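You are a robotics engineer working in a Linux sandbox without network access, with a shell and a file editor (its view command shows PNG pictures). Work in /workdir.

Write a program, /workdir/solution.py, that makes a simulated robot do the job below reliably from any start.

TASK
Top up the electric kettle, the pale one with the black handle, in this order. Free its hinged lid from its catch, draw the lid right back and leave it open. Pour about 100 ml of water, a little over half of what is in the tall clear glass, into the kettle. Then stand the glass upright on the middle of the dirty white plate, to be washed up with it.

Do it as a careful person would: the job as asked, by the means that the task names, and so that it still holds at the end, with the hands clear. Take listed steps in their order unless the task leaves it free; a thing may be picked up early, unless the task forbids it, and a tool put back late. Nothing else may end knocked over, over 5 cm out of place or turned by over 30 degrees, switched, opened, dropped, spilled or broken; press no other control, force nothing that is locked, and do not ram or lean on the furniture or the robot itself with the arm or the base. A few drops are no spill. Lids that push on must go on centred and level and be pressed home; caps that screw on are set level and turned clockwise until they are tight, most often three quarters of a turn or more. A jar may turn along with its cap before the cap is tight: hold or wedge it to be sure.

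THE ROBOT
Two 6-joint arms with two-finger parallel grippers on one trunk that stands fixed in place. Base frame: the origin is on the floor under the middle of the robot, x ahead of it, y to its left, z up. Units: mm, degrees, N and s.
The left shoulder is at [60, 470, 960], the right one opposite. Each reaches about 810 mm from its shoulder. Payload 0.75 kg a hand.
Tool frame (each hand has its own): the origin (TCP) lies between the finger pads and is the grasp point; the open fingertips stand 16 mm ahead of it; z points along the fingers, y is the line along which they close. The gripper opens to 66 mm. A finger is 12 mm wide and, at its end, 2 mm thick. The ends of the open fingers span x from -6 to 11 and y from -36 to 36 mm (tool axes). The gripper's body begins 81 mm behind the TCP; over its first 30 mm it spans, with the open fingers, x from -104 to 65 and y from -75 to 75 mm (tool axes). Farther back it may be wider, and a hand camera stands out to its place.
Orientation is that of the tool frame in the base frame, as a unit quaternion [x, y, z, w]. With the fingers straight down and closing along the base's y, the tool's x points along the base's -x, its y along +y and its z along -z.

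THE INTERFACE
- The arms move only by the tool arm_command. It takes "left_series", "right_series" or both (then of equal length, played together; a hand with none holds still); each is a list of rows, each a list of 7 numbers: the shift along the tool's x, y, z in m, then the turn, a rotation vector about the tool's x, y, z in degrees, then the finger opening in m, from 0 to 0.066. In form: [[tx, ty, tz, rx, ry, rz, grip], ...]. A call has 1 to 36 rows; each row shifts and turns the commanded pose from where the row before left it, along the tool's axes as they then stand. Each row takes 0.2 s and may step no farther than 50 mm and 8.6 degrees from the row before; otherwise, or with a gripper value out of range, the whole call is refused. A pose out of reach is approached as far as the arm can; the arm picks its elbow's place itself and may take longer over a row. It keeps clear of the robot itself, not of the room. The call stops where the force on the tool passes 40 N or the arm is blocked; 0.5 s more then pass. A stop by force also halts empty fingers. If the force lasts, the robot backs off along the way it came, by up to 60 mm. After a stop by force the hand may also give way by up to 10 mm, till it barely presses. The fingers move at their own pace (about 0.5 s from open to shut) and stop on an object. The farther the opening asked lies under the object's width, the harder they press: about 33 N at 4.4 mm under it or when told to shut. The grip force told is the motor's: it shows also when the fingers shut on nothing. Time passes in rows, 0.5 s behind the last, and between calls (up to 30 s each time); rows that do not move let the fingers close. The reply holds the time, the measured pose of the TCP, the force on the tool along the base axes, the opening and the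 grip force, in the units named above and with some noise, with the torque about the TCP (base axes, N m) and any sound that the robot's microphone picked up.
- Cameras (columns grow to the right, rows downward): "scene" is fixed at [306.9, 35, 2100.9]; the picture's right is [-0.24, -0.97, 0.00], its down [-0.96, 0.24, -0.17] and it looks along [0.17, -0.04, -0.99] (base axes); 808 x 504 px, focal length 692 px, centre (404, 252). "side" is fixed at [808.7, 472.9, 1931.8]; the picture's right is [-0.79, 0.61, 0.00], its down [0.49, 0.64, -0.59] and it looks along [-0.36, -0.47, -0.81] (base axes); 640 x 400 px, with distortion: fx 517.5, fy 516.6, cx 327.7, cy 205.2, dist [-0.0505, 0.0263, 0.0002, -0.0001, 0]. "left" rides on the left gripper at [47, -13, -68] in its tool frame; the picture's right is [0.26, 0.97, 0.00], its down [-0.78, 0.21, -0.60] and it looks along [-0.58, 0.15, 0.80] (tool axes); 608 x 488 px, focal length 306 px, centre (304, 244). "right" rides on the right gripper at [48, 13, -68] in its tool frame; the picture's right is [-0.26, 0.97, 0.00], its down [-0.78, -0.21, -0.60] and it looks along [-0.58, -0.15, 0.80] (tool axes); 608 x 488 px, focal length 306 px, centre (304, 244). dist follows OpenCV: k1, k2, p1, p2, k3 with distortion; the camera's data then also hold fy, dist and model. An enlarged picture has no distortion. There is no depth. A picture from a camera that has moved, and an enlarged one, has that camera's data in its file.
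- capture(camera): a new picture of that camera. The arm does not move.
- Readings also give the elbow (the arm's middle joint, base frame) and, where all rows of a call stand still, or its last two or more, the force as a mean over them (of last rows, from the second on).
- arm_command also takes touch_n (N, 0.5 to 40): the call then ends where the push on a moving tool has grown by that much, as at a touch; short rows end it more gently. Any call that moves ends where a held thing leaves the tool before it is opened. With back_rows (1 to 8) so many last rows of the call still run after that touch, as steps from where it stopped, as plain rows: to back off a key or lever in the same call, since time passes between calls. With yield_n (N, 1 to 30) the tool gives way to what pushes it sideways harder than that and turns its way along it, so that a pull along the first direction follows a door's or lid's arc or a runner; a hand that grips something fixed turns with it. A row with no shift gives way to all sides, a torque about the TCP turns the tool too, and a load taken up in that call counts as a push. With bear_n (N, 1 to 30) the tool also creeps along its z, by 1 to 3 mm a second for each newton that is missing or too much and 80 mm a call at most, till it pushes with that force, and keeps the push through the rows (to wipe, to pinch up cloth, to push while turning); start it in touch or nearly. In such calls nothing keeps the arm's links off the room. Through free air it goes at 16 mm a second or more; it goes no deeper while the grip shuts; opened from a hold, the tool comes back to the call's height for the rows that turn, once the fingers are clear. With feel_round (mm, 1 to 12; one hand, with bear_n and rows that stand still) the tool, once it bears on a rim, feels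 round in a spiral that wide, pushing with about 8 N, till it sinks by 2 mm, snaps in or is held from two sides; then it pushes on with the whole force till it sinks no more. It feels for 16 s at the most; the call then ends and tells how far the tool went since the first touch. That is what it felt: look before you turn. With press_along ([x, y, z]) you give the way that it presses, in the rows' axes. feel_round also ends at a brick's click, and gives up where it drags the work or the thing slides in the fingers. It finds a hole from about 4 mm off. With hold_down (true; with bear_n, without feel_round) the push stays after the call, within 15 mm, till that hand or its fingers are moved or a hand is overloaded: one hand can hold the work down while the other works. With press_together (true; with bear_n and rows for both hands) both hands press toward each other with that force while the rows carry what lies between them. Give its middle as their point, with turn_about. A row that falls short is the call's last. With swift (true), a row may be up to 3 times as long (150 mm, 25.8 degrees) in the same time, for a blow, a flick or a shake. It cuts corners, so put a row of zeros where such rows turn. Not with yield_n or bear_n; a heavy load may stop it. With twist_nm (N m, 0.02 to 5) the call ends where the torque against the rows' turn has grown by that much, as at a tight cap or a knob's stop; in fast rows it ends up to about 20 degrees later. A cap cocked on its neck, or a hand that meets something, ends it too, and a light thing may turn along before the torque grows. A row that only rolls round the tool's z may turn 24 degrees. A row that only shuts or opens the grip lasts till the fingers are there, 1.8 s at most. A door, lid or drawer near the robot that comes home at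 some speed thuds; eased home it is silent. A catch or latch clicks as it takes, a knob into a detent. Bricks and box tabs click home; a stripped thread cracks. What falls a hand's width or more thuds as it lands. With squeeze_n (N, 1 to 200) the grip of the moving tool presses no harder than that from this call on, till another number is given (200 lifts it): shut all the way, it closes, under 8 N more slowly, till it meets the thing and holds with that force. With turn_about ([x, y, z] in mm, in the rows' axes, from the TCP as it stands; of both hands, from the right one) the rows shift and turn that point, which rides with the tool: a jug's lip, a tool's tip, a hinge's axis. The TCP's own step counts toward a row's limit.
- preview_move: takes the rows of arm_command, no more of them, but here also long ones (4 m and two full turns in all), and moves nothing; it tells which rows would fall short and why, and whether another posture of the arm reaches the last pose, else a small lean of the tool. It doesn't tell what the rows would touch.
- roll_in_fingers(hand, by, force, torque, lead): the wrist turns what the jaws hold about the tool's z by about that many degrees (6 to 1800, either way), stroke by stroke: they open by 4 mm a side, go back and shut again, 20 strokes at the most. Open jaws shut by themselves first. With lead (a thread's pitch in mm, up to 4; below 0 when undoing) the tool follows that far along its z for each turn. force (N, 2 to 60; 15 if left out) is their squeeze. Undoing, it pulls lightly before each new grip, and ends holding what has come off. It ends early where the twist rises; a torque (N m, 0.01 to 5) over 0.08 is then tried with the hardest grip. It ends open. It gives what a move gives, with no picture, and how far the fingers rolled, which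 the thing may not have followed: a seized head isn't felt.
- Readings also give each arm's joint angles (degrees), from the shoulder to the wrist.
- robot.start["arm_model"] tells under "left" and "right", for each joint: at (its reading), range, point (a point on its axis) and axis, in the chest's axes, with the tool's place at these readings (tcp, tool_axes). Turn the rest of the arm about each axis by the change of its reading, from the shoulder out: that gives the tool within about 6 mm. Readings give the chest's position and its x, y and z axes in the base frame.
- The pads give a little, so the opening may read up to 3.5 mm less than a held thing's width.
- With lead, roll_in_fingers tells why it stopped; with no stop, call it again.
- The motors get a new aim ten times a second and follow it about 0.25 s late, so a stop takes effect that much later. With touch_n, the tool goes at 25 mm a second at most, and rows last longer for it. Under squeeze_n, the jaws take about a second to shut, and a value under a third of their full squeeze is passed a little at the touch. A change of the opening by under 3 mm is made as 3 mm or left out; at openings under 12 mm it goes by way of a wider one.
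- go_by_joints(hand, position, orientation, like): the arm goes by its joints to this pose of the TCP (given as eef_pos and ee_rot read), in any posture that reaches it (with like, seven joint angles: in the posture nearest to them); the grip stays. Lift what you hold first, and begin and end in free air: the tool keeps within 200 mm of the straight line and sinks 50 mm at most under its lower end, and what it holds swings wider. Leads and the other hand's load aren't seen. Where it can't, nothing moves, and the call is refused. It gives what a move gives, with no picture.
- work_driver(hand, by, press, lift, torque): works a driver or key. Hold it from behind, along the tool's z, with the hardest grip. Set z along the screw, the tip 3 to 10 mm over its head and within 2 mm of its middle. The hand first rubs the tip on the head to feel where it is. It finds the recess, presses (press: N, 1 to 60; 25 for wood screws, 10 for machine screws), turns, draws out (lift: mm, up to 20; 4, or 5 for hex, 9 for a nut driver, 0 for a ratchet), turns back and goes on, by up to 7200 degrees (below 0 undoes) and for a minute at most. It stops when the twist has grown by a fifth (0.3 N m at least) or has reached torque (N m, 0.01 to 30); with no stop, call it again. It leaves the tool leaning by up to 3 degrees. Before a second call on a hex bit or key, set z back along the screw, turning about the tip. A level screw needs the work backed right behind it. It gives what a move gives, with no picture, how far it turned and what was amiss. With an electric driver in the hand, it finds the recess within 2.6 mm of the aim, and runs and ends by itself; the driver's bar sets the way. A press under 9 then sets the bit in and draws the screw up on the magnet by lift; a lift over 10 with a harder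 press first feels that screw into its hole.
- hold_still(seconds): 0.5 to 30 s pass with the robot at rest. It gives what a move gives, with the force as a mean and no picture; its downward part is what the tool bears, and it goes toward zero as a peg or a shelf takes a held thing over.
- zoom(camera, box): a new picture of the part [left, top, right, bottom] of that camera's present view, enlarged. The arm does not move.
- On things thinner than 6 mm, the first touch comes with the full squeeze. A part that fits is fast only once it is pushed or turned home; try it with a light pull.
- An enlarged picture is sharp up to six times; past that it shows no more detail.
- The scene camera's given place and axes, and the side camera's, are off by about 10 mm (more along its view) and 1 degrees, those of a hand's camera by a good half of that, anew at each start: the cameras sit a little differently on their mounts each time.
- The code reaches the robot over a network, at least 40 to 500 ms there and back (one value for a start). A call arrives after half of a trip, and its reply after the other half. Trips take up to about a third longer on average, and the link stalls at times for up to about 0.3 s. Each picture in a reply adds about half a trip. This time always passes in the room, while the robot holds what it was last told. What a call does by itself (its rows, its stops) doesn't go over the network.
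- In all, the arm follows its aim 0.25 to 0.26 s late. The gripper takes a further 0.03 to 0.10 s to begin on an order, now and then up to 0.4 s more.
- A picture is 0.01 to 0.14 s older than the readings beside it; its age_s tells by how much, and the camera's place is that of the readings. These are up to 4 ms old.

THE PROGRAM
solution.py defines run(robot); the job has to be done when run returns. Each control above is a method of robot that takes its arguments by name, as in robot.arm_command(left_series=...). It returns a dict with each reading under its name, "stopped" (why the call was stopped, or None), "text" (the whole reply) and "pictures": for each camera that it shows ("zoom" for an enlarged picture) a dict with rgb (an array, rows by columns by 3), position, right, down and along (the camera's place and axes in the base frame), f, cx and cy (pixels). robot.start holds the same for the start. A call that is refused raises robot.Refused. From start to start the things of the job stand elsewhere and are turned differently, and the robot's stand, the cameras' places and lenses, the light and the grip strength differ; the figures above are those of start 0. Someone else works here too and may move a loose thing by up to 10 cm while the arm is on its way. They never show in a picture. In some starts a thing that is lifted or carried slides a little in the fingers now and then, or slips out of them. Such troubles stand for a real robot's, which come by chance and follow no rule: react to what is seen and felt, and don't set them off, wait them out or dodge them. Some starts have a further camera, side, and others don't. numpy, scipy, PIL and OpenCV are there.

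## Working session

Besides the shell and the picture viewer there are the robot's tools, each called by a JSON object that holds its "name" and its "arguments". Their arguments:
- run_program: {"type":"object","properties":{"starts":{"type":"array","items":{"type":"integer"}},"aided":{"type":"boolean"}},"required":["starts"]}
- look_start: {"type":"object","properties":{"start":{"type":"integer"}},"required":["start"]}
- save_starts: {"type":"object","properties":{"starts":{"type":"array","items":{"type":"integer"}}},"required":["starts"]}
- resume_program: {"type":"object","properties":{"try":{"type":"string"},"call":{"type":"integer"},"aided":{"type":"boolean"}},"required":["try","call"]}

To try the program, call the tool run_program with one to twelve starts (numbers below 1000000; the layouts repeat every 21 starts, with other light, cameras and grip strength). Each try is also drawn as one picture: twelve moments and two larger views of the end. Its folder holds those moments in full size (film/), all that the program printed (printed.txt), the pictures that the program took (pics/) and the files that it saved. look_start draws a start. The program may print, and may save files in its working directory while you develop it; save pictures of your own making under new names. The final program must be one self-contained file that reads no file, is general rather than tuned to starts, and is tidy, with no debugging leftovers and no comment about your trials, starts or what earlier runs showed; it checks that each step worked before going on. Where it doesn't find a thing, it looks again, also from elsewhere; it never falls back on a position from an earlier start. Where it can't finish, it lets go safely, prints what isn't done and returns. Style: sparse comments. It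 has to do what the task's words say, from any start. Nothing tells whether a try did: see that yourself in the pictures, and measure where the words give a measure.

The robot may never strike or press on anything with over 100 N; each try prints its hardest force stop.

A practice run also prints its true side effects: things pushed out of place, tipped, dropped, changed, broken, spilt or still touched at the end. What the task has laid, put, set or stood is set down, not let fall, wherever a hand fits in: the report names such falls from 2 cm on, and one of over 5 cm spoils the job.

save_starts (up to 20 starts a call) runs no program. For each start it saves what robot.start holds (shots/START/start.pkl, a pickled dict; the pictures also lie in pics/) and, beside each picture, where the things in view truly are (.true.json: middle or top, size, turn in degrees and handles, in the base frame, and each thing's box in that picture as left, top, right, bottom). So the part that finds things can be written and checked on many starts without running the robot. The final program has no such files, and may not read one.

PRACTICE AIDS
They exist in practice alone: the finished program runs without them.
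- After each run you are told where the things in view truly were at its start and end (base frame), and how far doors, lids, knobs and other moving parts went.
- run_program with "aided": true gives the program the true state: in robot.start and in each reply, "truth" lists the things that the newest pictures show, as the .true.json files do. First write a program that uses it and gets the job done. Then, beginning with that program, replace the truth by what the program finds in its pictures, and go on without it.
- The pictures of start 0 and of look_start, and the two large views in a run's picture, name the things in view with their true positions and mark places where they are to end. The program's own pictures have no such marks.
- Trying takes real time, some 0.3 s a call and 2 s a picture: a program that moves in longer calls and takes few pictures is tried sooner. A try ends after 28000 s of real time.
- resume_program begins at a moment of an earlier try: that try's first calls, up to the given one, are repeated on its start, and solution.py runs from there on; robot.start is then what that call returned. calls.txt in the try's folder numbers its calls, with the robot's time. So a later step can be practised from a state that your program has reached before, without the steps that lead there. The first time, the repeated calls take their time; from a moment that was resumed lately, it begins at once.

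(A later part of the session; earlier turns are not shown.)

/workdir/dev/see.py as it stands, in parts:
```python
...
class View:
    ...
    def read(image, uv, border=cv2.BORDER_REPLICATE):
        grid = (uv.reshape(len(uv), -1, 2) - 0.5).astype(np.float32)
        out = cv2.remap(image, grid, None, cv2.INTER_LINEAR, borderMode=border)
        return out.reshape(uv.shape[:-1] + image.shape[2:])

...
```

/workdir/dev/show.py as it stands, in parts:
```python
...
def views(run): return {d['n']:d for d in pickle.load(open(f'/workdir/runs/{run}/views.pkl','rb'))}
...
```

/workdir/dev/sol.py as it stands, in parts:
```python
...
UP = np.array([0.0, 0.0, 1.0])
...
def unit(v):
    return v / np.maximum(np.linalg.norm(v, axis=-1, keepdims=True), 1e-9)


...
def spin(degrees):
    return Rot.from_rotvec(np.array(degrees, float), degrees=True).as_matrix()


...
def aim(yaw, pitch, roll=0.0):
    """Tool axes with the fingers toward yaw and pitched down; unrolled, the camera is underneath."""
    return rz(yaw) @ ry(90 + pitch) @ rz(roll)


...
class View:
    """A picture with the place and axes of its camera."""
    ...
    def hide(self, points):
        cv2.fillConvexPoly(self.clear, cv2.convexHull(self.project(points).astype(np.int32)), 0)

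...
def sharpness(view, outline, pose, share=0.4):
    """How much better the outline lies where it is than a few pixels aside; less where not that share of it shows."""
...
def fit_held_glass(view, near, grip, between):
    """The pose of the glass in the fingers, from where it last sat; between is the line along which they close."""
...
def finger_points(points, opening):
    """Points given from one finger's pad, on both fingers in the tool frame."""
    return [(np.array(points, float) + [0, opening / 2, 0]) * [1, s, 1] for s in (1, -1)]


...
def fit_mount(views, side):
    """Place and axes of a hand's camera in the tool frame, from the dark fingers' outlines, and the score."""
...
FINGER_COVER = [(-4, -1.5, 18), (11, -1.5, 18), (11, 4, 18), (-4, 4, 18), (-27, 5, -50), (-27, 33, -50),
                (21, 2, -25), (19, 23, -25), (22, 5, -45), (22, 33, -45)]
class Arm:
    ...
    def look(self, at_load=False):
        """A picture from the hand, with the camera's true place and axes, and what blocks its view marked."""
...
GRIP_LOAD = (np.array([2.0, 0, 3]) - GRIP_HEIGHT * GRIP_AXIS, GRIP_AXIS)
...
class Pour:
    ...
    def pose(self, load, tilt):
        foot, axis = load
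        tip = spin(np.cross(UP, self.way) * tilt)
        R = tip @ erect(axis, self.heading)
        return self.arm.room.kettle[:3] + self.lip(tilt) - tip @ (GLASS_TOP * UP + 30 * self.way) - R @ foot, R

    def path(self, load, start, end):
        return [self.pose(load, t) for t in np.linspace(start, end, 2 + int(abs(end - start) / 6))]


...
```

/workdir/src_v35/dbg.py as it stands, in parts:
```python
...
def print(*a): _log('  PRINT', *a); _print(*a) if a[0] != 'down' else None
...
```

View /workdir/pics/z1.png

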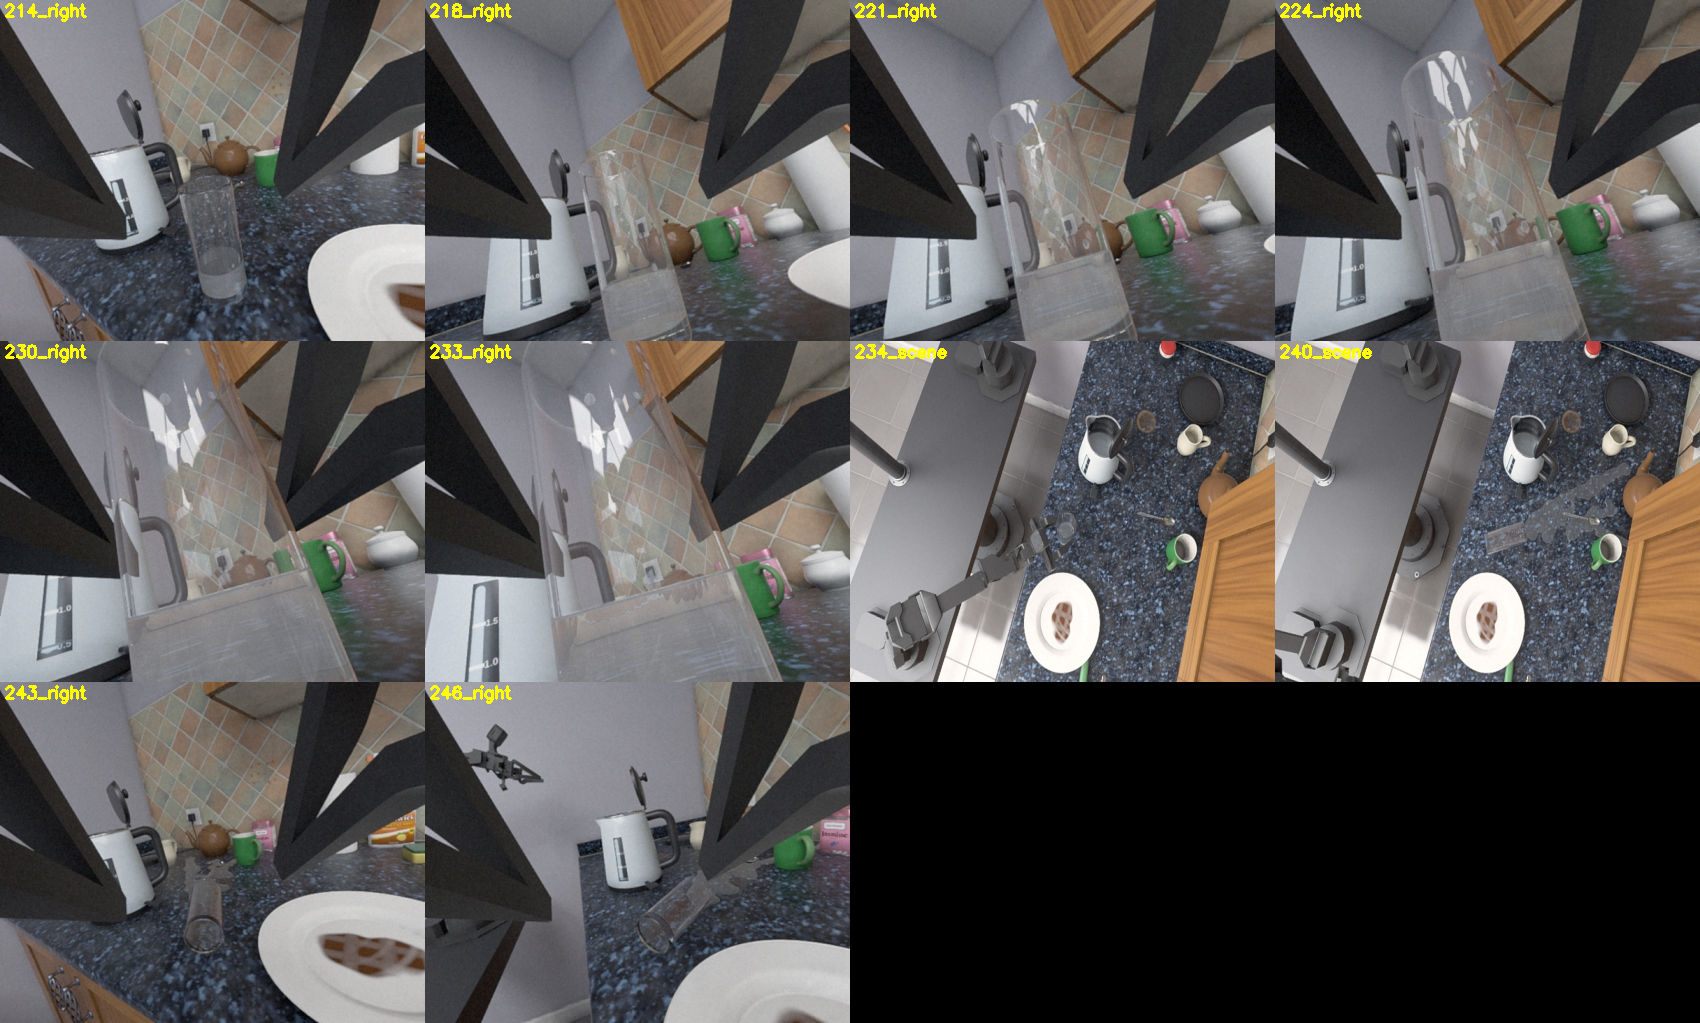

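View /workdir/pics/z.png

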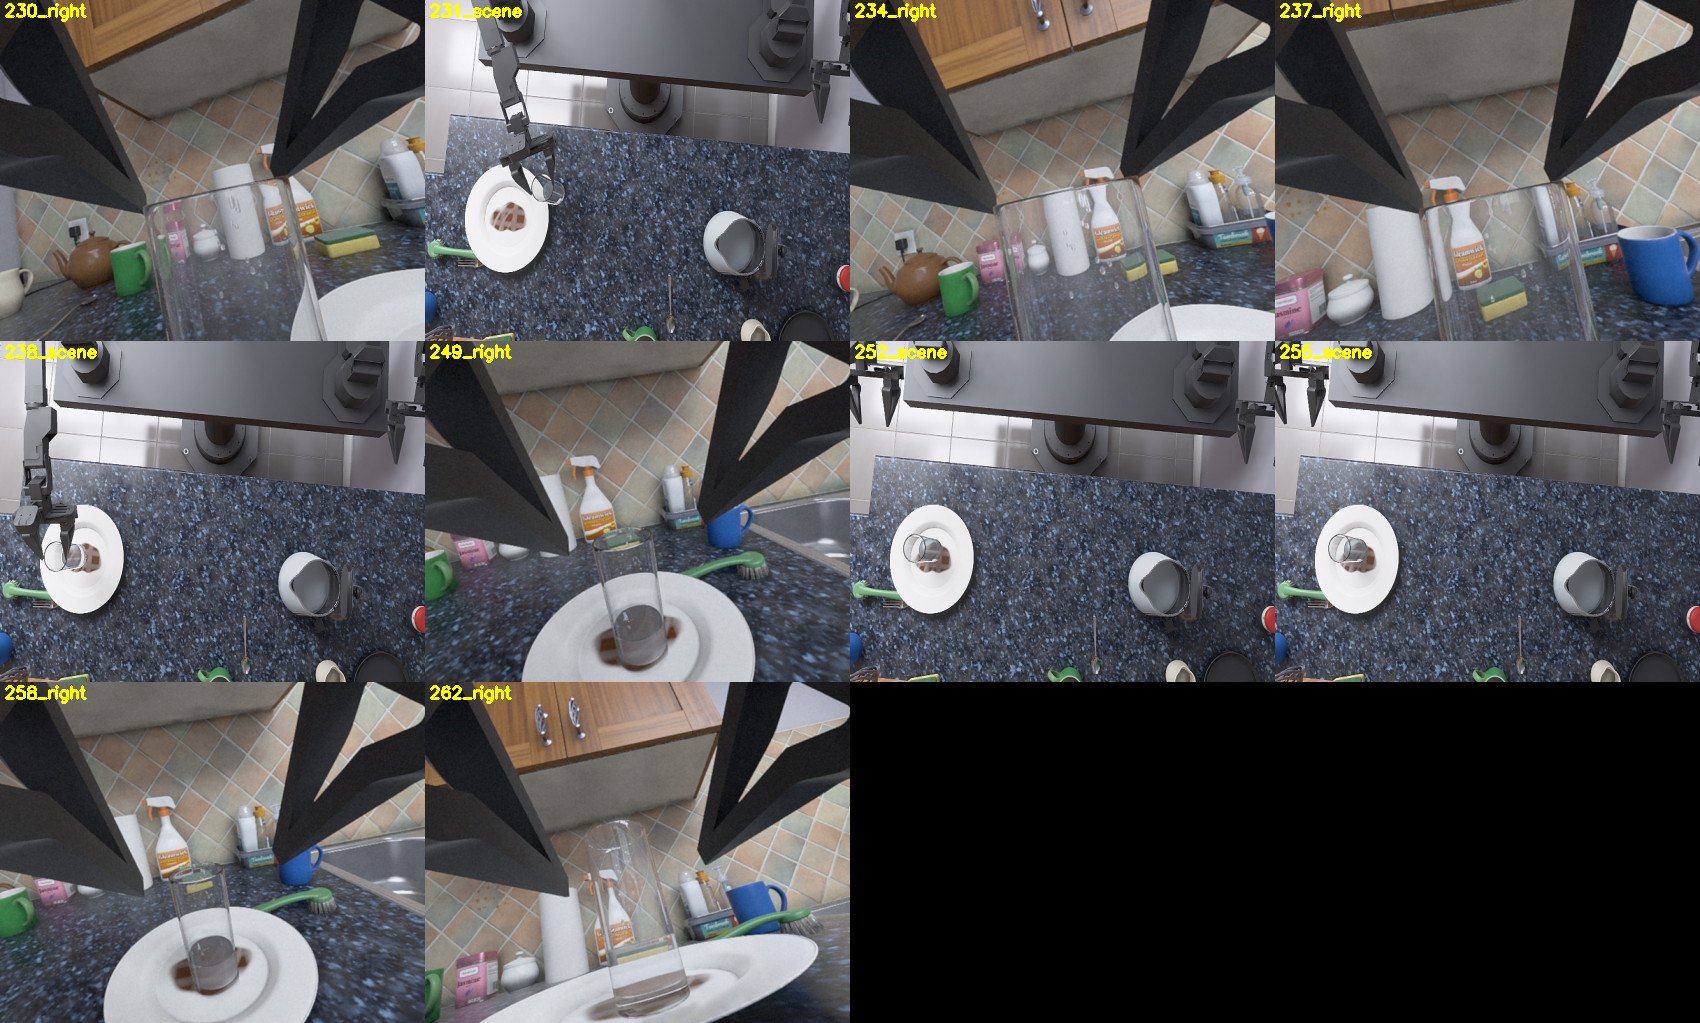

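```bash
cd /workdir; cat > dev/slips.py <<'E'
import glob,re,numpy as np,sys
num=lambda s:[float(x) for x in re.findall(r'-?\d+\.?\d*(?:e[-+]?\d+)?',s)]
n=0
for d in sorted(glob.glob('/workdir/runs/0[23][0-9]_*')):
    if int(d[14:17])<int(sys.argv[1]): continue
    try: L=open(d+'/log.txt').read().split('\n')
    except Exception: continue
    n+=1; step='';prev=None;pose=None;pp=None;k=0;ev=[]
    for l in L:
        if l and l[0] not in ' ':
            step=' '.join(l.split()[:2]); k=0
            if step.startswith('grasp'): prev=None
        if 'held_outline' in l: pp=pose; pose=num(l.split('held_outline')[1]); k+=1
        if 'TROUBLE' in l and 'left the' in l and prev is not None: ev.append(f'OUT in {step} after z {pose[2]-910:.0f}'); prev=None
        if '-> see_load' in l:
            v=num(l)
            if len(v)<7: continue
            if prev is not None and v[0]-prev[0]>7: ev.append(f'{step}#{k} slid {v[0]-prev[0]:.0f} z {pp[2]-910:.0f}->{pose[2]-910:.0f} lean {np.hypot(*pose[3:5]):.0f} s{pose[6]:.2f}')
            prev=v
    if ev: print(d[14:],'|',' | '.join(ev))
print(n)
E
python3 dev/slips.py 29
```

```text
029_start1001 | carry left#3 slid 8 z 322->213 lean 2 s0.13
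029_start1003 | OUT in carry left after z 48 | OUT in carry right after z 51
029_start1009 | grasp left#2 slid 47 z 5->4 lean 1 s0.21
029_start1010 | grasp right#2 slid 52 z 3->6 lean 2 s0.14
029_start1011 | grasp left#2 slid 48 z 2->4 lean 2 s0.21
030_start1019 | OUT in carry left after z 41 | carry left#3 slid 9 z 250->212 lean 1 s0.14 | carry left#3 slid 7 z 147->91 lean 3 s0.20 | grasp left#2 slid 53 z 4->3 lean 1 s0.19 | grasp left#2 slid 53 z 3->3 lean 1 s0.19
030_start1022 | grasp right#2 slid 30 z 2->13 lean 2 s0.17 | carry left#1 slid 10 z 125->115 lean 5 s0.16
031_start1024 | carry left#3 slid 10 z 346->336 lean 2 s0.12
031_start1025 | grasp left#2 slid 46 z 4->5 lean 1 s0.18
031_start1030 | OUT in carry left after z 45 | OUT in carry left after z 46 | grasp left#2 slid 53 z 4->2 lean 1 s0.19
031_start1032 | tip left#1 slid 10 z 110->191 lean 56 s0.23
032_start63 | grasp right#2 slid 51 z -2->0 lean 1 s0.17
033_start1037 | OUT in carry right after z 50 | carry right#2 slid 9 z 186->174 lean 2 s0.13
033_start1039 | OUT in carry right after z 49 | carry left#1 slid 53 z 48->4 lean 2 s0.23
033_start1041 | grasp left#2 slid 31 z 8->14 lean 2 s0.19
033_start1043 | grasp right#2 slid 27 z 4->17 lean 3 s0.15
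033_start1048 | grasp right#2 slid 33 z 3->17 lean 3 s0.17
034_start1045 | carry right#1 slid 11 z 47->39 lean 4 s0.12 | grasp left#2 slid 48 z 7->6 lean 1 s0.23
034_start1052 | grasp left#2 slid 28 z 8->24 lean 1 s0.22
034_start1056 | grasp right#2 slid 34 z 5->18 lean 1 s0.16
035_start1072 | grasp right#2 slid 33 z 0->11 lean 2 s0.19
035_start1073 | carry left#5 slid 12 z 353->217 lean 2 s0.16
035_start1074 | grasp left#2 slid 47 z 3->5 lean 1 s0.18
035_start1102 | grasp right#2 slid 40 z 2->7 lean 1 s0.19 | carry left#4 slid 11 z 341->332 lean 4 s0.19
036_start1073 | carry left#4 slid 7 z 351->289 lean 1 s0.12 | grasp right#2 slid 50 z 3->3 lean 1 s0.19
036_start1074 | grasp left#2 slid 49 z 1->2 lean 1 s0.23
037_start1074 | grasp left#2 slid 49 z 2->4 lean 1 s0.18
87
```

```bash
cd /workdir; cat > dev/slips2.py <<'E'
import glob,re,numpy as np,sys
num=lambda s:[float(x) for x in re.findall(r'-?\d+\.?\d*(?:e[-+]?\d+)?',s)]
D=[]
for d in sorted(glob.glob('/workdir/runs/0[23][0-9]_*')):
    if int(d[14:17])<29: continue
    try: L=open(d+'/log.txt').read().split('\n')
    except Exception: continue
    first=None;k=0
    for l in L:
        if l.startswith('grasp'): first=None;k=0
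        if '-> see_load' in l:
            v=num(l)
            if len(v)<7: continue
            k+=1
            if first is None: first=v
            else: D.append((v[0]-first[0],v[6]-first[6],first[6],k,v[2]-first[2],d[14:]))
A=np.array([r[:5] for r in D])
for lo,hi in ((-20,3),(3,8),(8,15),(15,25),(25,40),(40,70)):
    m=(A[:,0]>=lo)&(A[:,0]<hi); print(lo,hi,m.sum(),'d opening pct',np.percentile(A[m,1],[0,1,10,50,90,99,100]).round(2))
print('first openings',np.percentile(A[:,2],[0,1,10,50,90,100]))
for r in D:
    if r[0]>25 or (abs(r[1])>0.55 and r[0]<8): print(np.round(r[:5],1),r[5])
E
python3 dev/slips2.py | head -70
```

```text
-20 3 1102 d opening pct [-2.4 -1.6 -0.4  0.   0.   0.2  0.3]
3 8 164 d opening pct [-2.7 -2.7 -2.3  0.   0.3  0.3  0.3]
8 15 46 d opening pct [-2.3  -2.3  -2.15  0.    0.3   0.51  0.6 ]
15 25 7 d opening pct [-0.6 -0.6 -0.6  0.3  0.4  0.4  0.4]
25 40 7 d opening pct [-0.3  -0.26  0.06  0.6   0.74  0.79  0.8 ]
40 70 15 d opening pct [-0.6  -0.46  0.4   1.3   2.58  2.79  2.8 ]
first openings [59.2 59.4 60.1 60.6 61.4 61.7]
[-1.1 -1.7 60.4  2.   1.6] 029_start1001
[-3.  -1.7 60.4  3.  -7.3] 029_start1001
[-3.9 -1.7 60.4  4.  -5.6] 029_start1001
[-4.2 -1.7 60.4  5.  -5.3] 029_start1001
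[ 1.5 -1.7 60.4  6.  -5.7] 029_start1001
[ 7.4 -2.3 60.4 13.  -6.6] 029_start1001
[ 6.2 -2.3 60.4 14.  -4.3] 029_start1001
[ 5.8 -2.3 60.4 15.  -5.5] 029_start1001
[ 7.2 -2.3 60.4 16.  -7.9] 029_start1001
[ 7.4 -2.3 60.4 17.  -8.1] 029_start1001
[ 7.2 -2.3 60.4 18.  -7.3] 029_start1001
[ 7.3 -2.3 60.4 19.  -6.5] 029_start1001
[ 3.  -2.3 60.4 20.  -4.9] 029_start1001
[ 1.2 -2.3 60.1  6.  -1.3] 029_start1003
[ 4.6 -2.3 60.1  7.  -9.4] 029_start1003
[ 1.5 -2.3 60.1  8.  -4.7] 029_start1003
[ 5.7 -2.3 60.1  9.  -6.6] 029_start1003
[ 5.1 -2.3 60.1 10.  -6.7] 029_start1003
[ 0.6 -0.7 61.2  6.  -0.4] 029_start1005
[ 1.4 -1.  61.2  7.  -1.9] 029_start1005
[ 1.2 -1.  61.2  8.  -1.7] 029_start1005
[ 1.2 -1.  61.2  9.  -1.7] 029_start1005
[ 4.5 -1.  61.2 10.  -1.5] 029_start1005
[47.1  0.6 59.7  2.  10.3] 029_start1009
[ 0.2 -1.2 60.6  4.  -2.2] 029_start1009
[ 3.4 -2.4 60.6  5.  -5.1] 029_start1009
[ 4.  -2.4 60.6  6.  -5.8] 029_start1009
[ 3.4 -2.4 60.6  7.  -2.5] 029_start1009
[ 3.5 -2.4 60.6  8.  -2.5] 029_start1009
[ 7.7 -2.4 60.6  9.  -6.9] 029_start1009
[ 2.8 -2.4 60.6 10.  -3.2] 029_start1009
[ 4.  -2.4 60.6 11.  -3.7] 029_start1009
[ 6.7 -2.7 60.6 12.  -4.9] 029_start1009
[ 6.1 -2.7 60.6 13.  -5.8] 029_start1009
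[ 7.5 -2.7 60.6 14.  -2.8] 029_start1009
[-3.5 -0.6 60.9  3.  -2.8] 029_start1009
[-2.7 -0.6 60.9  4.  -2.6] 029_start1009
[51.6  1.2 60.3  2.  19.9] 029_start1010
[48.   1.3 60.9  2.  13.5] 029_start1011
[ 0.9 -0.7 60.9  2.  -2. ] 029_start1011
[ 1.4 -0.7 60.9  3.  -1.1] 029_start1011
[ 2.9 -0.7 60.9  4.  -5.1] 029_start1011
[ 3.1 -0.7 60.9  5.  -4.3] 029_start1011
[ 2.8 -0.7 60.9  6.  -4.5] 029_start1011
[ 7.3 -0.7 60.9 12.  -2.3] 029_start1011
[-3.4 -0.8 61.   7.  -2. ] 030_start1013
[-4.6 -0.8 61.   8.  -0.6] 030_start1013
[-2.9 -0.8 61.   9.  -0.1] 030_start1013
[-0.7 -0.8 61.  10.   0.3] 030_start1013
[ 0.4 -1.1 61.6  3.  -3.7] 030_start1019
[-3.1 -1.1 61.6  4.  -2.8] 030_start1019
[ 5.9 -1.1 61.6  5.  -4.9] 030_start1019
[ 2.7 -1.1 61.6  6.  -6.3] 030_start1019
[ 2.2 -1.1 61.6  7.  -6.4] 030_start1019
[ 5.3 -1.1 61.6  8.  -4.7] 030_start1019
[ 4.2 -1.1 61.6  9.  -2.5] 030_start1019
[ 2.4 -1.1 61.6 10.  -6.8] 030_start1019
[ 2.6 -1.1 61.6 11.  -6.7] 030_start1019
[ 5.3 -1.1 61.6 12.  -4.6] 030_start1019
[ 4.  -1.1 61.6 13.  -2.5] 030_start1019
[ 6.5 -1.1 61.6 14.  -0.8] 030_start1019
[ 4.  -1.1 61.6 15.  -1.4] 030_start1019
[52.6  1.3 60.1  2.  17.5] 030_start1019
```

```bash
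cd /workdir/dev; cat > s1.py <<'E'
# held views with the load believed before them
import sys,glob,pickle,json; sys.path.insert(0,'/workdir/dev')
import numpy as np, cv2
from sol import *
out=[]
for d in sorted(glob.glob('/workdir/runs/03[0-9]_*')):
    try: L=pickle.load(open(d+'/views.pkl','rb'))
    except Exception: continue
    load=GRIP_LOAD; look=None
    for r in L:
        if r['name']=='look': look=r
        if r['name']=='glass_outline': load=GRIP_LOAD
        if r['name']=='held_outline':
            p,R=look['p'],look['R']; new=(R.T@(r['pose'][:3]-p),R.T@spin(r['pose'][3:])@UP)
            out.append(dict(run=d[14:],n=r['n'],view={k:r[k] for k in ('png','f','centre','eye','axes','clear')},p=p,R=R,before=load,after=new)); load=new
print(len(out)); pickle.dump(out,open('slide_neg.pkl','wb'))
E
python3 s1.py; ls -la slide_neg.pkl; cat /workdir/runs/038_start1083/pics/226_right.json; ls /workdir/runs/038_start1083/pics/*png | head -30 | xargs -n1 basename | tr '\n' ' '
```

```text
1315
-rw-r--r-- 1 agent agent 649287218 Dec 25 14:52 slide_neg.pkl
{"position": [379.3, -178.4, 1050.1], "right": [-0.5624, 0.7835, 0.2645], "down": [-0.1218, -0.395, 0.9106], "along": [0.8178, 0.4799, 0.3175], "f": 306.5, "cx": 304.0, "cy": 244.0, "age_s": 0.051}000_left.png 000_right.png 000_scene.png 000_side.png 006_left.png 010_left.png 012_left.png 016_left.png 021_left.png 025_left.png 032_right.png 036_right.png 038_right.png 042_right.png 047_right.png 051_right.png 053_scene.png 054_scene.png 055_zoom.png 056_scene.png 059_right.png 063_right.png 066_scene.png 067_scene.png 068_zoom.png 072_left.png 073_scene.png 077_left.png 081_left.png 096_left.png 
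```

```bash
cd /workdir; cp -r src src_v38; cd dev; cat > s2.py <<'E'
import sys,glob,pickle,json; sys.path.insert(0,'/workdir/dev')
import numpy as np, cv2
import sol
from sol import *
def pic(run,n):
    f=f'/workdir/runs/{run}/pics/{n}'; j=json.load(open(f+'.json')); j['rgb']=cv2.imread(f+'.png')[...,::-1].copy(); return View(j)
run='038_start1083'
mount,v=fit_mount([(pic(run,'032_right'),30.),(pic(run,'036_right'),66.)],-1); print(mount[0],v)
R=aim(0,14); p=np.array([500,0,1050.]); out=[]; load=GRIP_LOAD
for n in ('219','222','226','230','234','237'):
    view=pic(run,n+'_right'); view.eye,view.axes=p+R@mount[0],R@mount[1]
    for finger in finger_points(FINGER_COVER,61): view.hide(p+finger@R.T)
    axis=R@load[1]; lean=unit(np.cross(UP,axis))*np.degrees(np.arccos(axis[2].clip(-1,1)))
    pose=fit_held_glass(view,np.r_[p+R@load[0],lean],p,R[:,1]); s=sharpness(view,held_outline,pose)
    new=R.T@(pose[:3]-p),R.T@spin(pose[3:])@UP
    print(n,(pose-np.r_[p,0,0,0]).round(1),'height',round(-new[0]@new[1],1),'sharp',round(s,2))
    if n>'222': out.append(dict(run=run,n=int(n),view=dict(png=cv2.imencode('.png',view.rgb)[1],f=view.f,centre=view.centre,eye=view.eye,axes=view.axes,clear=np.packbits(view.clear>0)),p=p,R=R,before=good))
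    else: good=new
    if s>.08: load=new
pickle.dump(out,open('slide_pos.pkl','wb'))
E
python3 s2.py
```

```text
[ 55.45266925  14.49097456 -72.74062066] 0.505607008934021
219 [  2.3  -0.1 -72.8  -0.2  -0.4   0. ] height 72.8 sharp 0.16
222 [  2.6  -0.1 -72.8  -0.2  -0.6   0. ] height 72.8 sharp 0.15
226 [  27.6   -1.6 -106.8   -0.9  -15.1    0. ] height 110.3 sharp 0.09
230 [ 5.040e+01 -1.600e+00 -1.534e+02 -5.000e-01 -1.590e+01  1.000e-01] height 161.3 sharp 0.24
234 [  57.5    1.8 -151.8    0.8  -16.1    0.4] height 161.8 sharp 0.21
237 [ 6.48e+01  7.00e-01 -1.52e+02  5.00e-01 -1.47e+01 -1.00e-01] height 163.5 sharp 0.26
```

```bash
cd /workdir; wc -l src/*.py; cat src/e_run.py
```

```text
  126 src/a_base.py
  457 src/b_see.py
  449 src/c_arm.py
  193 src/d_job.py
  113 src/dbg.py
  498 src/e_run.py
 1836 total


# ---------------------------------------------------------------- the job

class Job:
    def __init__(self, robot):
        self.robot, self.room = robot, Room()
        self.left, self.right = self.arms = [Arm(robot, name, self.room) for name in ('left', 'right')]
        self.shifts = {}            # by thing: where a hand sees it, less where the scene camera does
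        self.kettle_picture = None  # from above, when a hand last saw the kettle
        self.levels = []            # scores for the water's level, from each look since the glass was last tipped
        self.full_ml = None
        self.tipped = 0.0           # the farthest tilt so far
        self.stuck = []             # an arm for each time it held the glass and found no way to pour
        self.todo = ['opening the lid', 'pouring the water', 'standing the glass on the plate']

    def other(self, arm):
        return self.right if arm is self.left else self.left

    def holder(self):
        return next((arm for arm in self.arms if arm.load is not None), None)

    def park(self, *arms):
        for arm in arms:
            arm.travel(PARKED)

    # ---- looking

    def overhead(self, point=None, half=None):
        """The scene camera's picture, or an enlarged part of it round a point."""
        whole = View(self.robot.capture(camera='scene')['pictures']['scene'])
        if point is None:
            return whole
        size = np.array(whole.rgb.shape[1::-1])
        span = np.minimum(size / size[1] * half * whole.f / np.linalg.norm(point - whole.eye), size / 2)
        middle = whole.project(point).clip(span, size - span)
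        box = [int(v) for v in (*(middle - span), *(middle + span))]
        return View(self.robot.zoom(camera='scene', box=box)['pictures']['zoom'])

    def shift(self, name, size):
        return np.pad(self.shifts.get(name, next(iter(self.shifts.values()), np.zeros(3))), (0, size - 3))

    def kettle_from_above(self):
        """The kettle's pose by the scene camera, or None."""
        near, value = find_body(self.overhead(), np.array([500, 0, COUNTER, 0, 0, 0, 0]), 520)
        if value < 0.68:
            return None
        view = self.overhead(near[:3] + 130 * UP, 170)
        return view.on_counter(find_kettle(view, near, 6), 170) + self.shift('kettle', 7)

    def plate_from_above(self):
        view = self.overhead()
        pose, value = find_plate(view, np.array([500, 0, COUNTER, 0, 0, 0]), 560, 18)
        return view.on_counter(pose, 24) + self.shift('plate', 6) if value > 0.8 else None

    def views_round(self, arm, foot, height, distance, dip):
        """Pictures of a place from a few viewpoints, and then of the places round it; each with its place."""
        if foot is None:
            foot = np.array([500, 150 * arm.side, COUNTER])
        for dx, dy in ((0, 0), (110, 0), (-110, 0), (0, -150), (0, 150), (0, -300), (0, 300)):
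            place = foot[:3] + [dx, dy, 0]
            for q in itertools.islice(arm.viewpoints(place + height * UP, distance, dip), 0, 1 if dx or dy else 9, 4):
                try:
                    way = arm.route(q)
                except Trouble:
                    continue
                arm.travel(q, way)
                yield arm.look(), place

    def learn_shift(self, name, above, pose):
        if above is not None and apart(above, pose) < (30 if self.shifts else 70):
            self.shifts[name] = self.shift(name, 3) + pose[:3] - above[:3]

    def see_kettle(self, arm, anew):
        """Look at the kettle till two looks agree; anew where it may stand elsewhere."""
        room, above = self.room, None
        if anew:
            self.park(*self.arms)
            above = self.kettle_from_above()
            if above is not None:
                room.kettle, room.doubtful = above, [above]
        looks = [] if room.kettle is None else [room.kettle]
        for view, place in self.views_round(arm, room.kettle, 150, 270, 32):
            bodies = [find_body(view, np.r_[place, 0, 0, 0, 0], 130)[0]]
            if room.kettle is not None and apart(bodies[0], room.kettle) > 8:
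                bodies.append(np.pad(room.kettle[:3], (0, 4)))
            poses = [find_kettle(view, body, 4, room.kettle) for body in bodies]
            sharp = [sharpness(view, kettle_outline, pose, 0.72) for pose in poses]
            pose = poses[np.argmax(sharp)]
            if max(sharp) > 0.19:
                if any(alike(look, pose) for look in looks):
                    room.kettle, room.doubtful, self.kettle_picture = pose, [], self.overhead()
                    return self.learn_shift('kettle', above, pose)
                looks.append(pose)
            room.doubtful = looks
        raise Trouble('the kettle is not found')

    def kettle_stays(self):
        """Whether the kettle and its lid look from above as they did when a hand last saw them."""
        kettle = self.room.kettle - self.shift('kettle', 7)
        top = np.concatenate([ring(62, RIM, 3), swing(ring(50, 200, 3)[None], kettle[6:])[0]]).reshape(-1, 3)
        return likeness(self.kettle_picture, self.overhead(), kettle[:3] + top @ rz(kettle[5]).T) > 0.55

    def see_plate(self):
        above = self.plate_from_above()
        if above is not None:
            self.room.plate = above
        for view, place in self.views_round(self.right, self.room.plate, 0, 380, 50):
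            pose, _ = find_plate(view, np.r_[place, 0, 0, 0], 130, 4)
            if sharpness(view, plate_outline, pose) > 0.25:
                self.room.plate = pose
                return self.learn_shift('plate', above, pose)
        raise Trouble('the plate is not found')

    def could_stand(self, feet):
        return self.room.kettle_gap((feet + 20 * UP)[None])[0] > 12

    def see_glass(self, arm):
        room = self.room
        last = room.glass
        if last is None:
            last = (room.plate[:3] + room.kettle[:3]) / 2 + 28 * unit(room.kettle[:3] - room.plate[:3])
        for view, place in self.views_round(arm, last, 70, 280, 33):
            pose = find_glass(view, np.r_[place, 0, 0, 0], 150, self.could_stand)
            room.glass = pose if sharpness(view, glass_outline, pose) > 0.17 else None
            if room.glass is not None:
                return self.levels.append(level_scores(view, pose))
        raise Trouble('the glass is not found')

    def survey(self):
        for arm in self.arms:
            arm.calibrate()
            self.park(arm)
        self.room.kettle = self.kettle_from_above()
        if self.room.kettle is None:
            self.see_kettle(self.left, False)
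            self.park(self.left)
        self.see_plate()
        self.see_glass(self.right)

    # ---- the lid

    def open_lid(self):
        if self.room.glass is None or self.room.plate is None:
            self.survey()
        arm = self.left
        self.see_kettle(arm, True)
        for attempt in range(5):
            if self.room.kettle[6] > LID_OPEN - 8:
                return
            plans = lid_plans(self.arms, self.room.kettle)
            if not plans or attempt == 4:
                break
            _, arm, pinch, parts = plans[attempt % len(plans)]
            self.park(self.other(arm))
            swung = self.swing_lid(arm, pinch, *parts, strict=0.85 ** attempt)
            self.see_kettle(arm, not swung)
        raise Trouble('the lid could not be opened')

    def swing_lid(self, arm, pinch, way_in, arc, way_out, strict):
        """Gives False where the kettle or its knob is not where it was seen."""
        room = self.room

        def follow(path, *pace):
            arm.follow(placed(room.kettle, path), *pace)

        arm.travel(arm.trace(placed(room.kettle, way_in + arc))[0])
        for station in way_in[:2]:
            follow([station])
            view = arm.look()
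            pose = fit_kettle(view, room.kettle, 3)
            if sharpness(view, kettle_outline, pose) < 0.11 * strict or apart(pose, room.kettle) > 20:
                follow(way_in[:1])
                return False
            room.kettle = pose
        follow(way_in[1:2])
        arm.settle()
        follow(way_in[2:] + arc[:1], 8)
        if pinch:
            arm.settle()
            arm.set_grip(0, squeeze_n=18)
            arm.wait(0.8)
            if not 17 < arm.opening < 30:
                arm.set_grip(WIDE, squeeze_n=200)
                follow(way_in[::-1])
                return False
        follow(arc[1:], 5, 3.5)
        room.kettle[6] = LID_OPEN
        if pinch:
            arm.set_grip(50, squeeze_n=200)
        follow(way_out, 12)
        arm.set_grip(WIDE)
        return True

    # ---- the glass

    def see_load(self, arm, water=False):
        """Look how the glass sits in the fingers, and maybe at the water in it."""
        view = arm.look(at_load=True)
        R = arm.R
        axis = R @ arm.load[1]
        lean = unit(np.cross(UP, axis)) * np.degrees(np.arccos(axis[2].clip(-1, 1)))
        pose = fit_held_glass(view, np.r_[arm.p + R @ arm.load[0], lean], arm.p, R[:, 1])
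        if sharpness(view, held_outline, pose) > 0.08:
            arm.load = R.T @ (pose[:3] - arm.p), R.T @ spin(pose[3:]) @ UP
            if water:
                self.levels.append(level_scores(view, pose - np.pad(SIDE_LEVEL * UP, (0, 3))))

    def take(self, arm):
        """Get the glass into a hand; where that can't reach it, the other stands it nearer first."""
        other = self.other(arm)
        if arm.load is not None:
            return
        in_reach = other.load is None and self.room.glass is not None and grasp_plan(arm, self.room.glass[:3])
        if in_reach and self.pick_up(arm):
            return
        if other.load is not None or self.pick_up(other):
            self.set_down(other, self.free_spot(other, arm))
        if not self.pick_up(arm):
            raise Trouble(f'the {arm.name} hand cannot get at the glass')

    def pick_up(self, arm):
        """Gives False where the glass stands out of this hand's reach."""
        self.park(self.other(arm))
        for attempt in range(4):
            self.see_glass(arm)
            plan = grasp_plan(arm, self.room.glass[:3])
            if plan is None:
                return False
            if self.grasp(arm, *plan[1:], strict=0.85 ** attempt):
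                return True
        raise Trouble('the glass could not be taken')

    def grasp(self, arm, swerve, lifting_place, strict):
        """Close in on the glass, look by look, and lift it; gives False where it is not there or not held well."""
        room = self.room
        slide = lifting_place - room.glass[:3]

        def station(back, up=0):
            return holding(arm, GRIP_LOAD, room.glass[:3] + UP * up, swerve, back)

        arm.travel(arm.usual(*station(115, 20)))
        for back, up, reach, sharp in ((115, 20, 12, 0.155), (66, 4, 6, 0.14), (34, 0, 3, 0.11)):
            arm.follow([station(back, up)])
            view = arm.look()
            pose = find_glass(view, room.glass, reach, self.could_stand)
            if sharpness(view, glass_outline, pose) < sharp * strict:
                arm.follow([station(115, 20)])
                return False
            room.glass = pose
        arm.follow([station(32)])
        arm.settle(2)
        arm.follow([station(0)], 8)
        arm.set_grip(0)
        if arm.opening < 50:
            arm.set_grip(WIDE)
            arm.follow([station(115, 20)], 12)
            return False
        arm.load, room.held = GRIP_LOAD, True
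        self.see_load(arm)
        if slide.any():
            room.glass[:3] += slide
            arm.follow([station(0, 3)], 5)
        arm.follow([station(0, 50)], 10)
        self.see_load(arm)
        stalled = arm.goal[0][2] - arm.p[2] > 22
        if stalled:
            arm.strength *= 0.975
        if stalled or not arm.holds_well():
            self.lower(arm, room.glass[:3], swerve)
        return arm.load is not None

    def carry(self, arm, goal):
        """Take the glass to a tool pose, looking at it on the way; gives False where it has slid and is not there."""
        for attempt in range(4):
            path, foot = carry_path(arm, goal), arm.load[0]
            try:
                for part in np.array_split(np.arange(len(path)), 1 + len(path) // 14):
                    arm.follow([path[i] for i in part], 10 if arm.strain([arm.q])[0] > 0.95 else 22, 4)
                    self.see_load(arm)
                    if np.linalg.norm(arm.load[0] - foot) > 15 and part[-1] < len(path) - 1:
                        return False
            except Short:
                arm.regain()
                continue
            if abs(arm.q[3] - arm.usual(*goal)[3]) < 100:
                return True
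        return False

    def free_spot(self, giver, taker=None):
        """A free place on the counter where one hand can stand the glass and another pick it up."""
        room = self.room
        feet = [xyz(x, y, COUNTER) for x in room.front() + np.arange(5, 250, 20) for y in np.arange(-200, 200, 20)]
        feet = np.array(feet + [xyz(*room.glass[:2], COUNTER)] * bool(room.front() < room.glass[0]))
        least, spot = np.inf, None
        for foot, gap in zip(feet, room.glass_gap(feet)):
            ways = stances(giver, foot) if gap > 20 else []
            if ways:
                cost = ways[0][0] + max(0, 70 - gap) / 15 + apart(foot, room.glass) / 200
                plan = grasp_plan(taker, foot) if taker and cost < least else [0]
                if plan and cost + plan[0] < least:
                    least, spot = cost + plan[0], foot
        if spot is None:
            raise Trouble('there is no free place for the glass')
        return spot

    def set_down(self, arm, foot, again=None):
        """Stand the glass on a foot; again gives that place anew, once the glass is over it."""
        for attempt in range(4):
            ways = stances(arm, foot, arm.load)
            if not ways:
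                break
            there = self.carry(arm, holding(arm, arm.load, foot + 50 * UP, ways[0][1]))
            before, foot = foot, again() if again else foot
            if there and apart(before, foot) < 10:
                arm.follow([holding(arm, arm.load, foot + 16 * UP, ways[0][1])], 10)
                arm.settle()
                return self.lower(arm, foot, ways[0][1])
        raise Trouble(f'the {arm.name} hand cannot stand the glass there')

    def lower(self, arm, foot, swerve):
        """Lower the glass till the hand stays behind its aim, let go and draw back."""
        def station(up, back=0):
            return holding(arm, load, foot + UP * up, swerve, back)

        load = arm.load
        for down in range(4, 35, 5):
            arm.follow([station(-down)], 3)
            short = arm.p[2] - arm.goal[0][2]
            if short > 5:
                break
        arm.load, self.room.held, self.room.glass = None, False, np.r_[foot, 0, 0, 0]
        foot = foot + UP * (short - down)
        arm.follow([station(-2)], 3)
        arm.set_grip(WIDE)
        arm.follow([station(5, 8), station(13, 45)], 8)
        arm.follow([station(25, 115)])

    # ---- pouring

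    def pourer(self):
        """The arm that is to pour; the left one has to hand the glass over afterwards."""
        plans = {arm: pour_plans(arm, GRIP_LOAD) for arm in self.arms}
        costs = {arm: plans[arm][0][0] + 5 * self.stuck.count(arm) for arm in self.arms if plans[arm]}
        if len(costs) == 2:
            try:
                self.free_spot(self.left, self.right)
                if not grasp_plan(self.left, self.room.glass[:3]):
                    self.free_spot(self.right, self.left)
                costs[self.left] += 3
            except Trouble:
                return self.right
        if not costs:
            raise Trouble('no hand can pour into the kettle')
        return min(costs, key=costs.get)

    def line_up(self, arm, pour=None):
        """Hold the glass upright beside the kettle's mouth, unless a pour has left it there; gives the way to pour."""
        for attempt in range(4):
            load, there = arm.load, True
            if pour is None:
                plans = pour_plans(arm, load)
                if not plans:
                    self.stuck.append(arm)
                    raise Trouble(f'the {arm.name} hand cannot pour')
                pour = plans[0][1]
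                self.check_kettle()
                there = self.carry(arm, pour.pose(load, 0))
            arm.wait(2)
            self.see_load(arm, water=self.tipped > 0)
            if not arm.holds_well():
                break
            if there and np.linalg.norm(arm.load[0] - load[0]) < 9 + 4 * attempt:
                return pour
            pour = None
        raise Trouble('the glass slides in the fingers')

    def check_kettle(self):
        if not self.kettle_stays():
            raise Trouble('the kettle or its lid has moved')

    def water_seen(self, least, most):
        """The ml in the glass by its level; it is likely between two amounts, and rather the lesser."""
        ml = np.array([water_ml(level) for level in LEVELS])
        score = sum(self.levels) / max(len(self.levels), 1)
        beyond = ml - ml.clip(least, most)
        return ml[np.argmax(score - 0.1 * (beyond / 22) ** 4 - 0.0003 * np.abs(ml - least))]

    def water_left(self, arm, least, most):
        """The ml in the held glass; where that seems over most, it is seen against another background too."""
        if not self.levels or (len(self.levels) == 1 and self.water_seen(least, self.full_ml) > most):
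            arm.follow([(arm.goal[0] + 35 * UP, arm.goal[1])], 10)
            arm.wait(2)
            self.see_load(arm, water=True)
        return self.water_seen(least, self.full_ml)

    def tip(self, arm, pour, target):
        """Tip the glass to a tilt, let the water run, and turn it upright again."""
        brim = min(max(tilt_keeping(self.full_ml), self.tipped), target) - 7
        self.check_kettle()
        try:
            arm.follow(pour.path(arm.load, 0, brim), 15, 4)
            self.see_load(arm)
            arm.follow([pour.pose(arm.load, brim)], 10)
            arm.settle()
            tilt = target - 1.5 + np.clip(brim - arm.tilt(), -3, 3)
            arm.follow(pour.path(arm.load, brim, tilt), 5, 0.7)
            for _ in range(3):
                more = min(target - arm.tilt(), 3)
                if more < 0.3:
                    break
                arm.follow(pour.path(arm.load, tilt, tilt + more), 5, 0.5)
                tilt += more
            arm.wait(4)
        finally:
            if arm.load is not None:
                self.tipped, self.levels = max(self.tipped, arm.tilt()), []
                if arm.tilt() > brim:
                    arm.follow(pour.path(arm.load, arm.tilt(), brim)[1:], 10, 2.5)
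                    arm.wait(1)
                arm.follow(pour.path(arm.load, min(arm.tilt(), brim), 0), 15, 4)

    def top_up(self):
        """Tip the glass as far as its shape says; then make up what its level shows missing."""
        arm = self.holder() or self.pourer()
        self.take(arm)
        self.full_ml = self.full_ml or self.water_seen(1.6 * POUR_ML, 2 * POUR_ML)
        pour, wanted = self.line_up(arm), self.full_ml - POUR_ML
        for attempt in range(4):
            by_tilt = min(self.full_ml, kept_at(self.tipped))
            left = self.water_left(arm, by_tilt, wanted + 10) if self.tipped else self.full_ml
            target = min(tilt_keeping(wanted) + 0.9 * (tilt_keeping(by_tilt) - tilt_keeping(left)), 83)
            if left < wanted + 10 or target < self.tipped + 0.3 or attempt == 3:
                break
            self.tip(arm, pour, target)
            pour = self.line_up(arm, pour)
        if abs(left - wanted) > 20:
            print(f'Not done: the right amount of water ({self.full_ml - left:.0f} ml were poured).')

    # ---- the plate

    def plate_middle(self):
        above = self.plate_from_above()
        if above is not None and apart(above, self.room.plate) > 8:
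            self.room.plate = above
        return self.room.plate[:3] + PLATE_FLOOR * UP

    def stand_glass(self):
        self.take(self.right)
        self.set_down(self.right, self.plate_middle(), self.plate_middle)
        self.see_glass(self.right)
        self.park(*self.arms)
        if apart(self.room.glass, self.plate_middle()) > 18:
            raise Trouble('the glass does not stand on the middle of the plate')

    # ---- all steps

    def let_go(self):
        """Stand the glass somewhere free, and take both hands away."""
        for arm in self.arms:
            if arm.lost:
                arm.regain()
        if self.holder():
            self.set_down(self.holder(), self.free_spot(self.holder()))
        for arm in self.arms:
            arm.back_off()
        self.park(*self.arms)

    def lid_stays_open(self):
        return self.kettle_picture is not None and self.room.kettle[6] > LID_OPEN - 8 and self.kettle_stays()

    def work(self):
        steps = dict(zip(self.todo, (self.open_lid, self.top_up, self.stand_glass)))
        lid, trouble = self.todo[0], None
        for attempt in range(8):
            try:
                if trouble:
                    self.let_go()
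                if lid not in self.todo and not self.lid_stays_open():
                    self.todo.insert(0, lid)
                while self.todo:
                    steps[self.todo[0]]()
                    del self.todo[0]
                if self.lid_stays_open():
                    return None
                trouble = 'the kettle or its lid has moved'
            except Exception as caught:
                trouble = str(caught) or type(caught).__name__
            self.let_go()
        return trouble


def run(robot):
    job = Job(robot)
    trouble = job.work()
    if trouble:
        print(f"Not done: {', '.join(job.todo) or 'the last check'} ({trouble}).")
```

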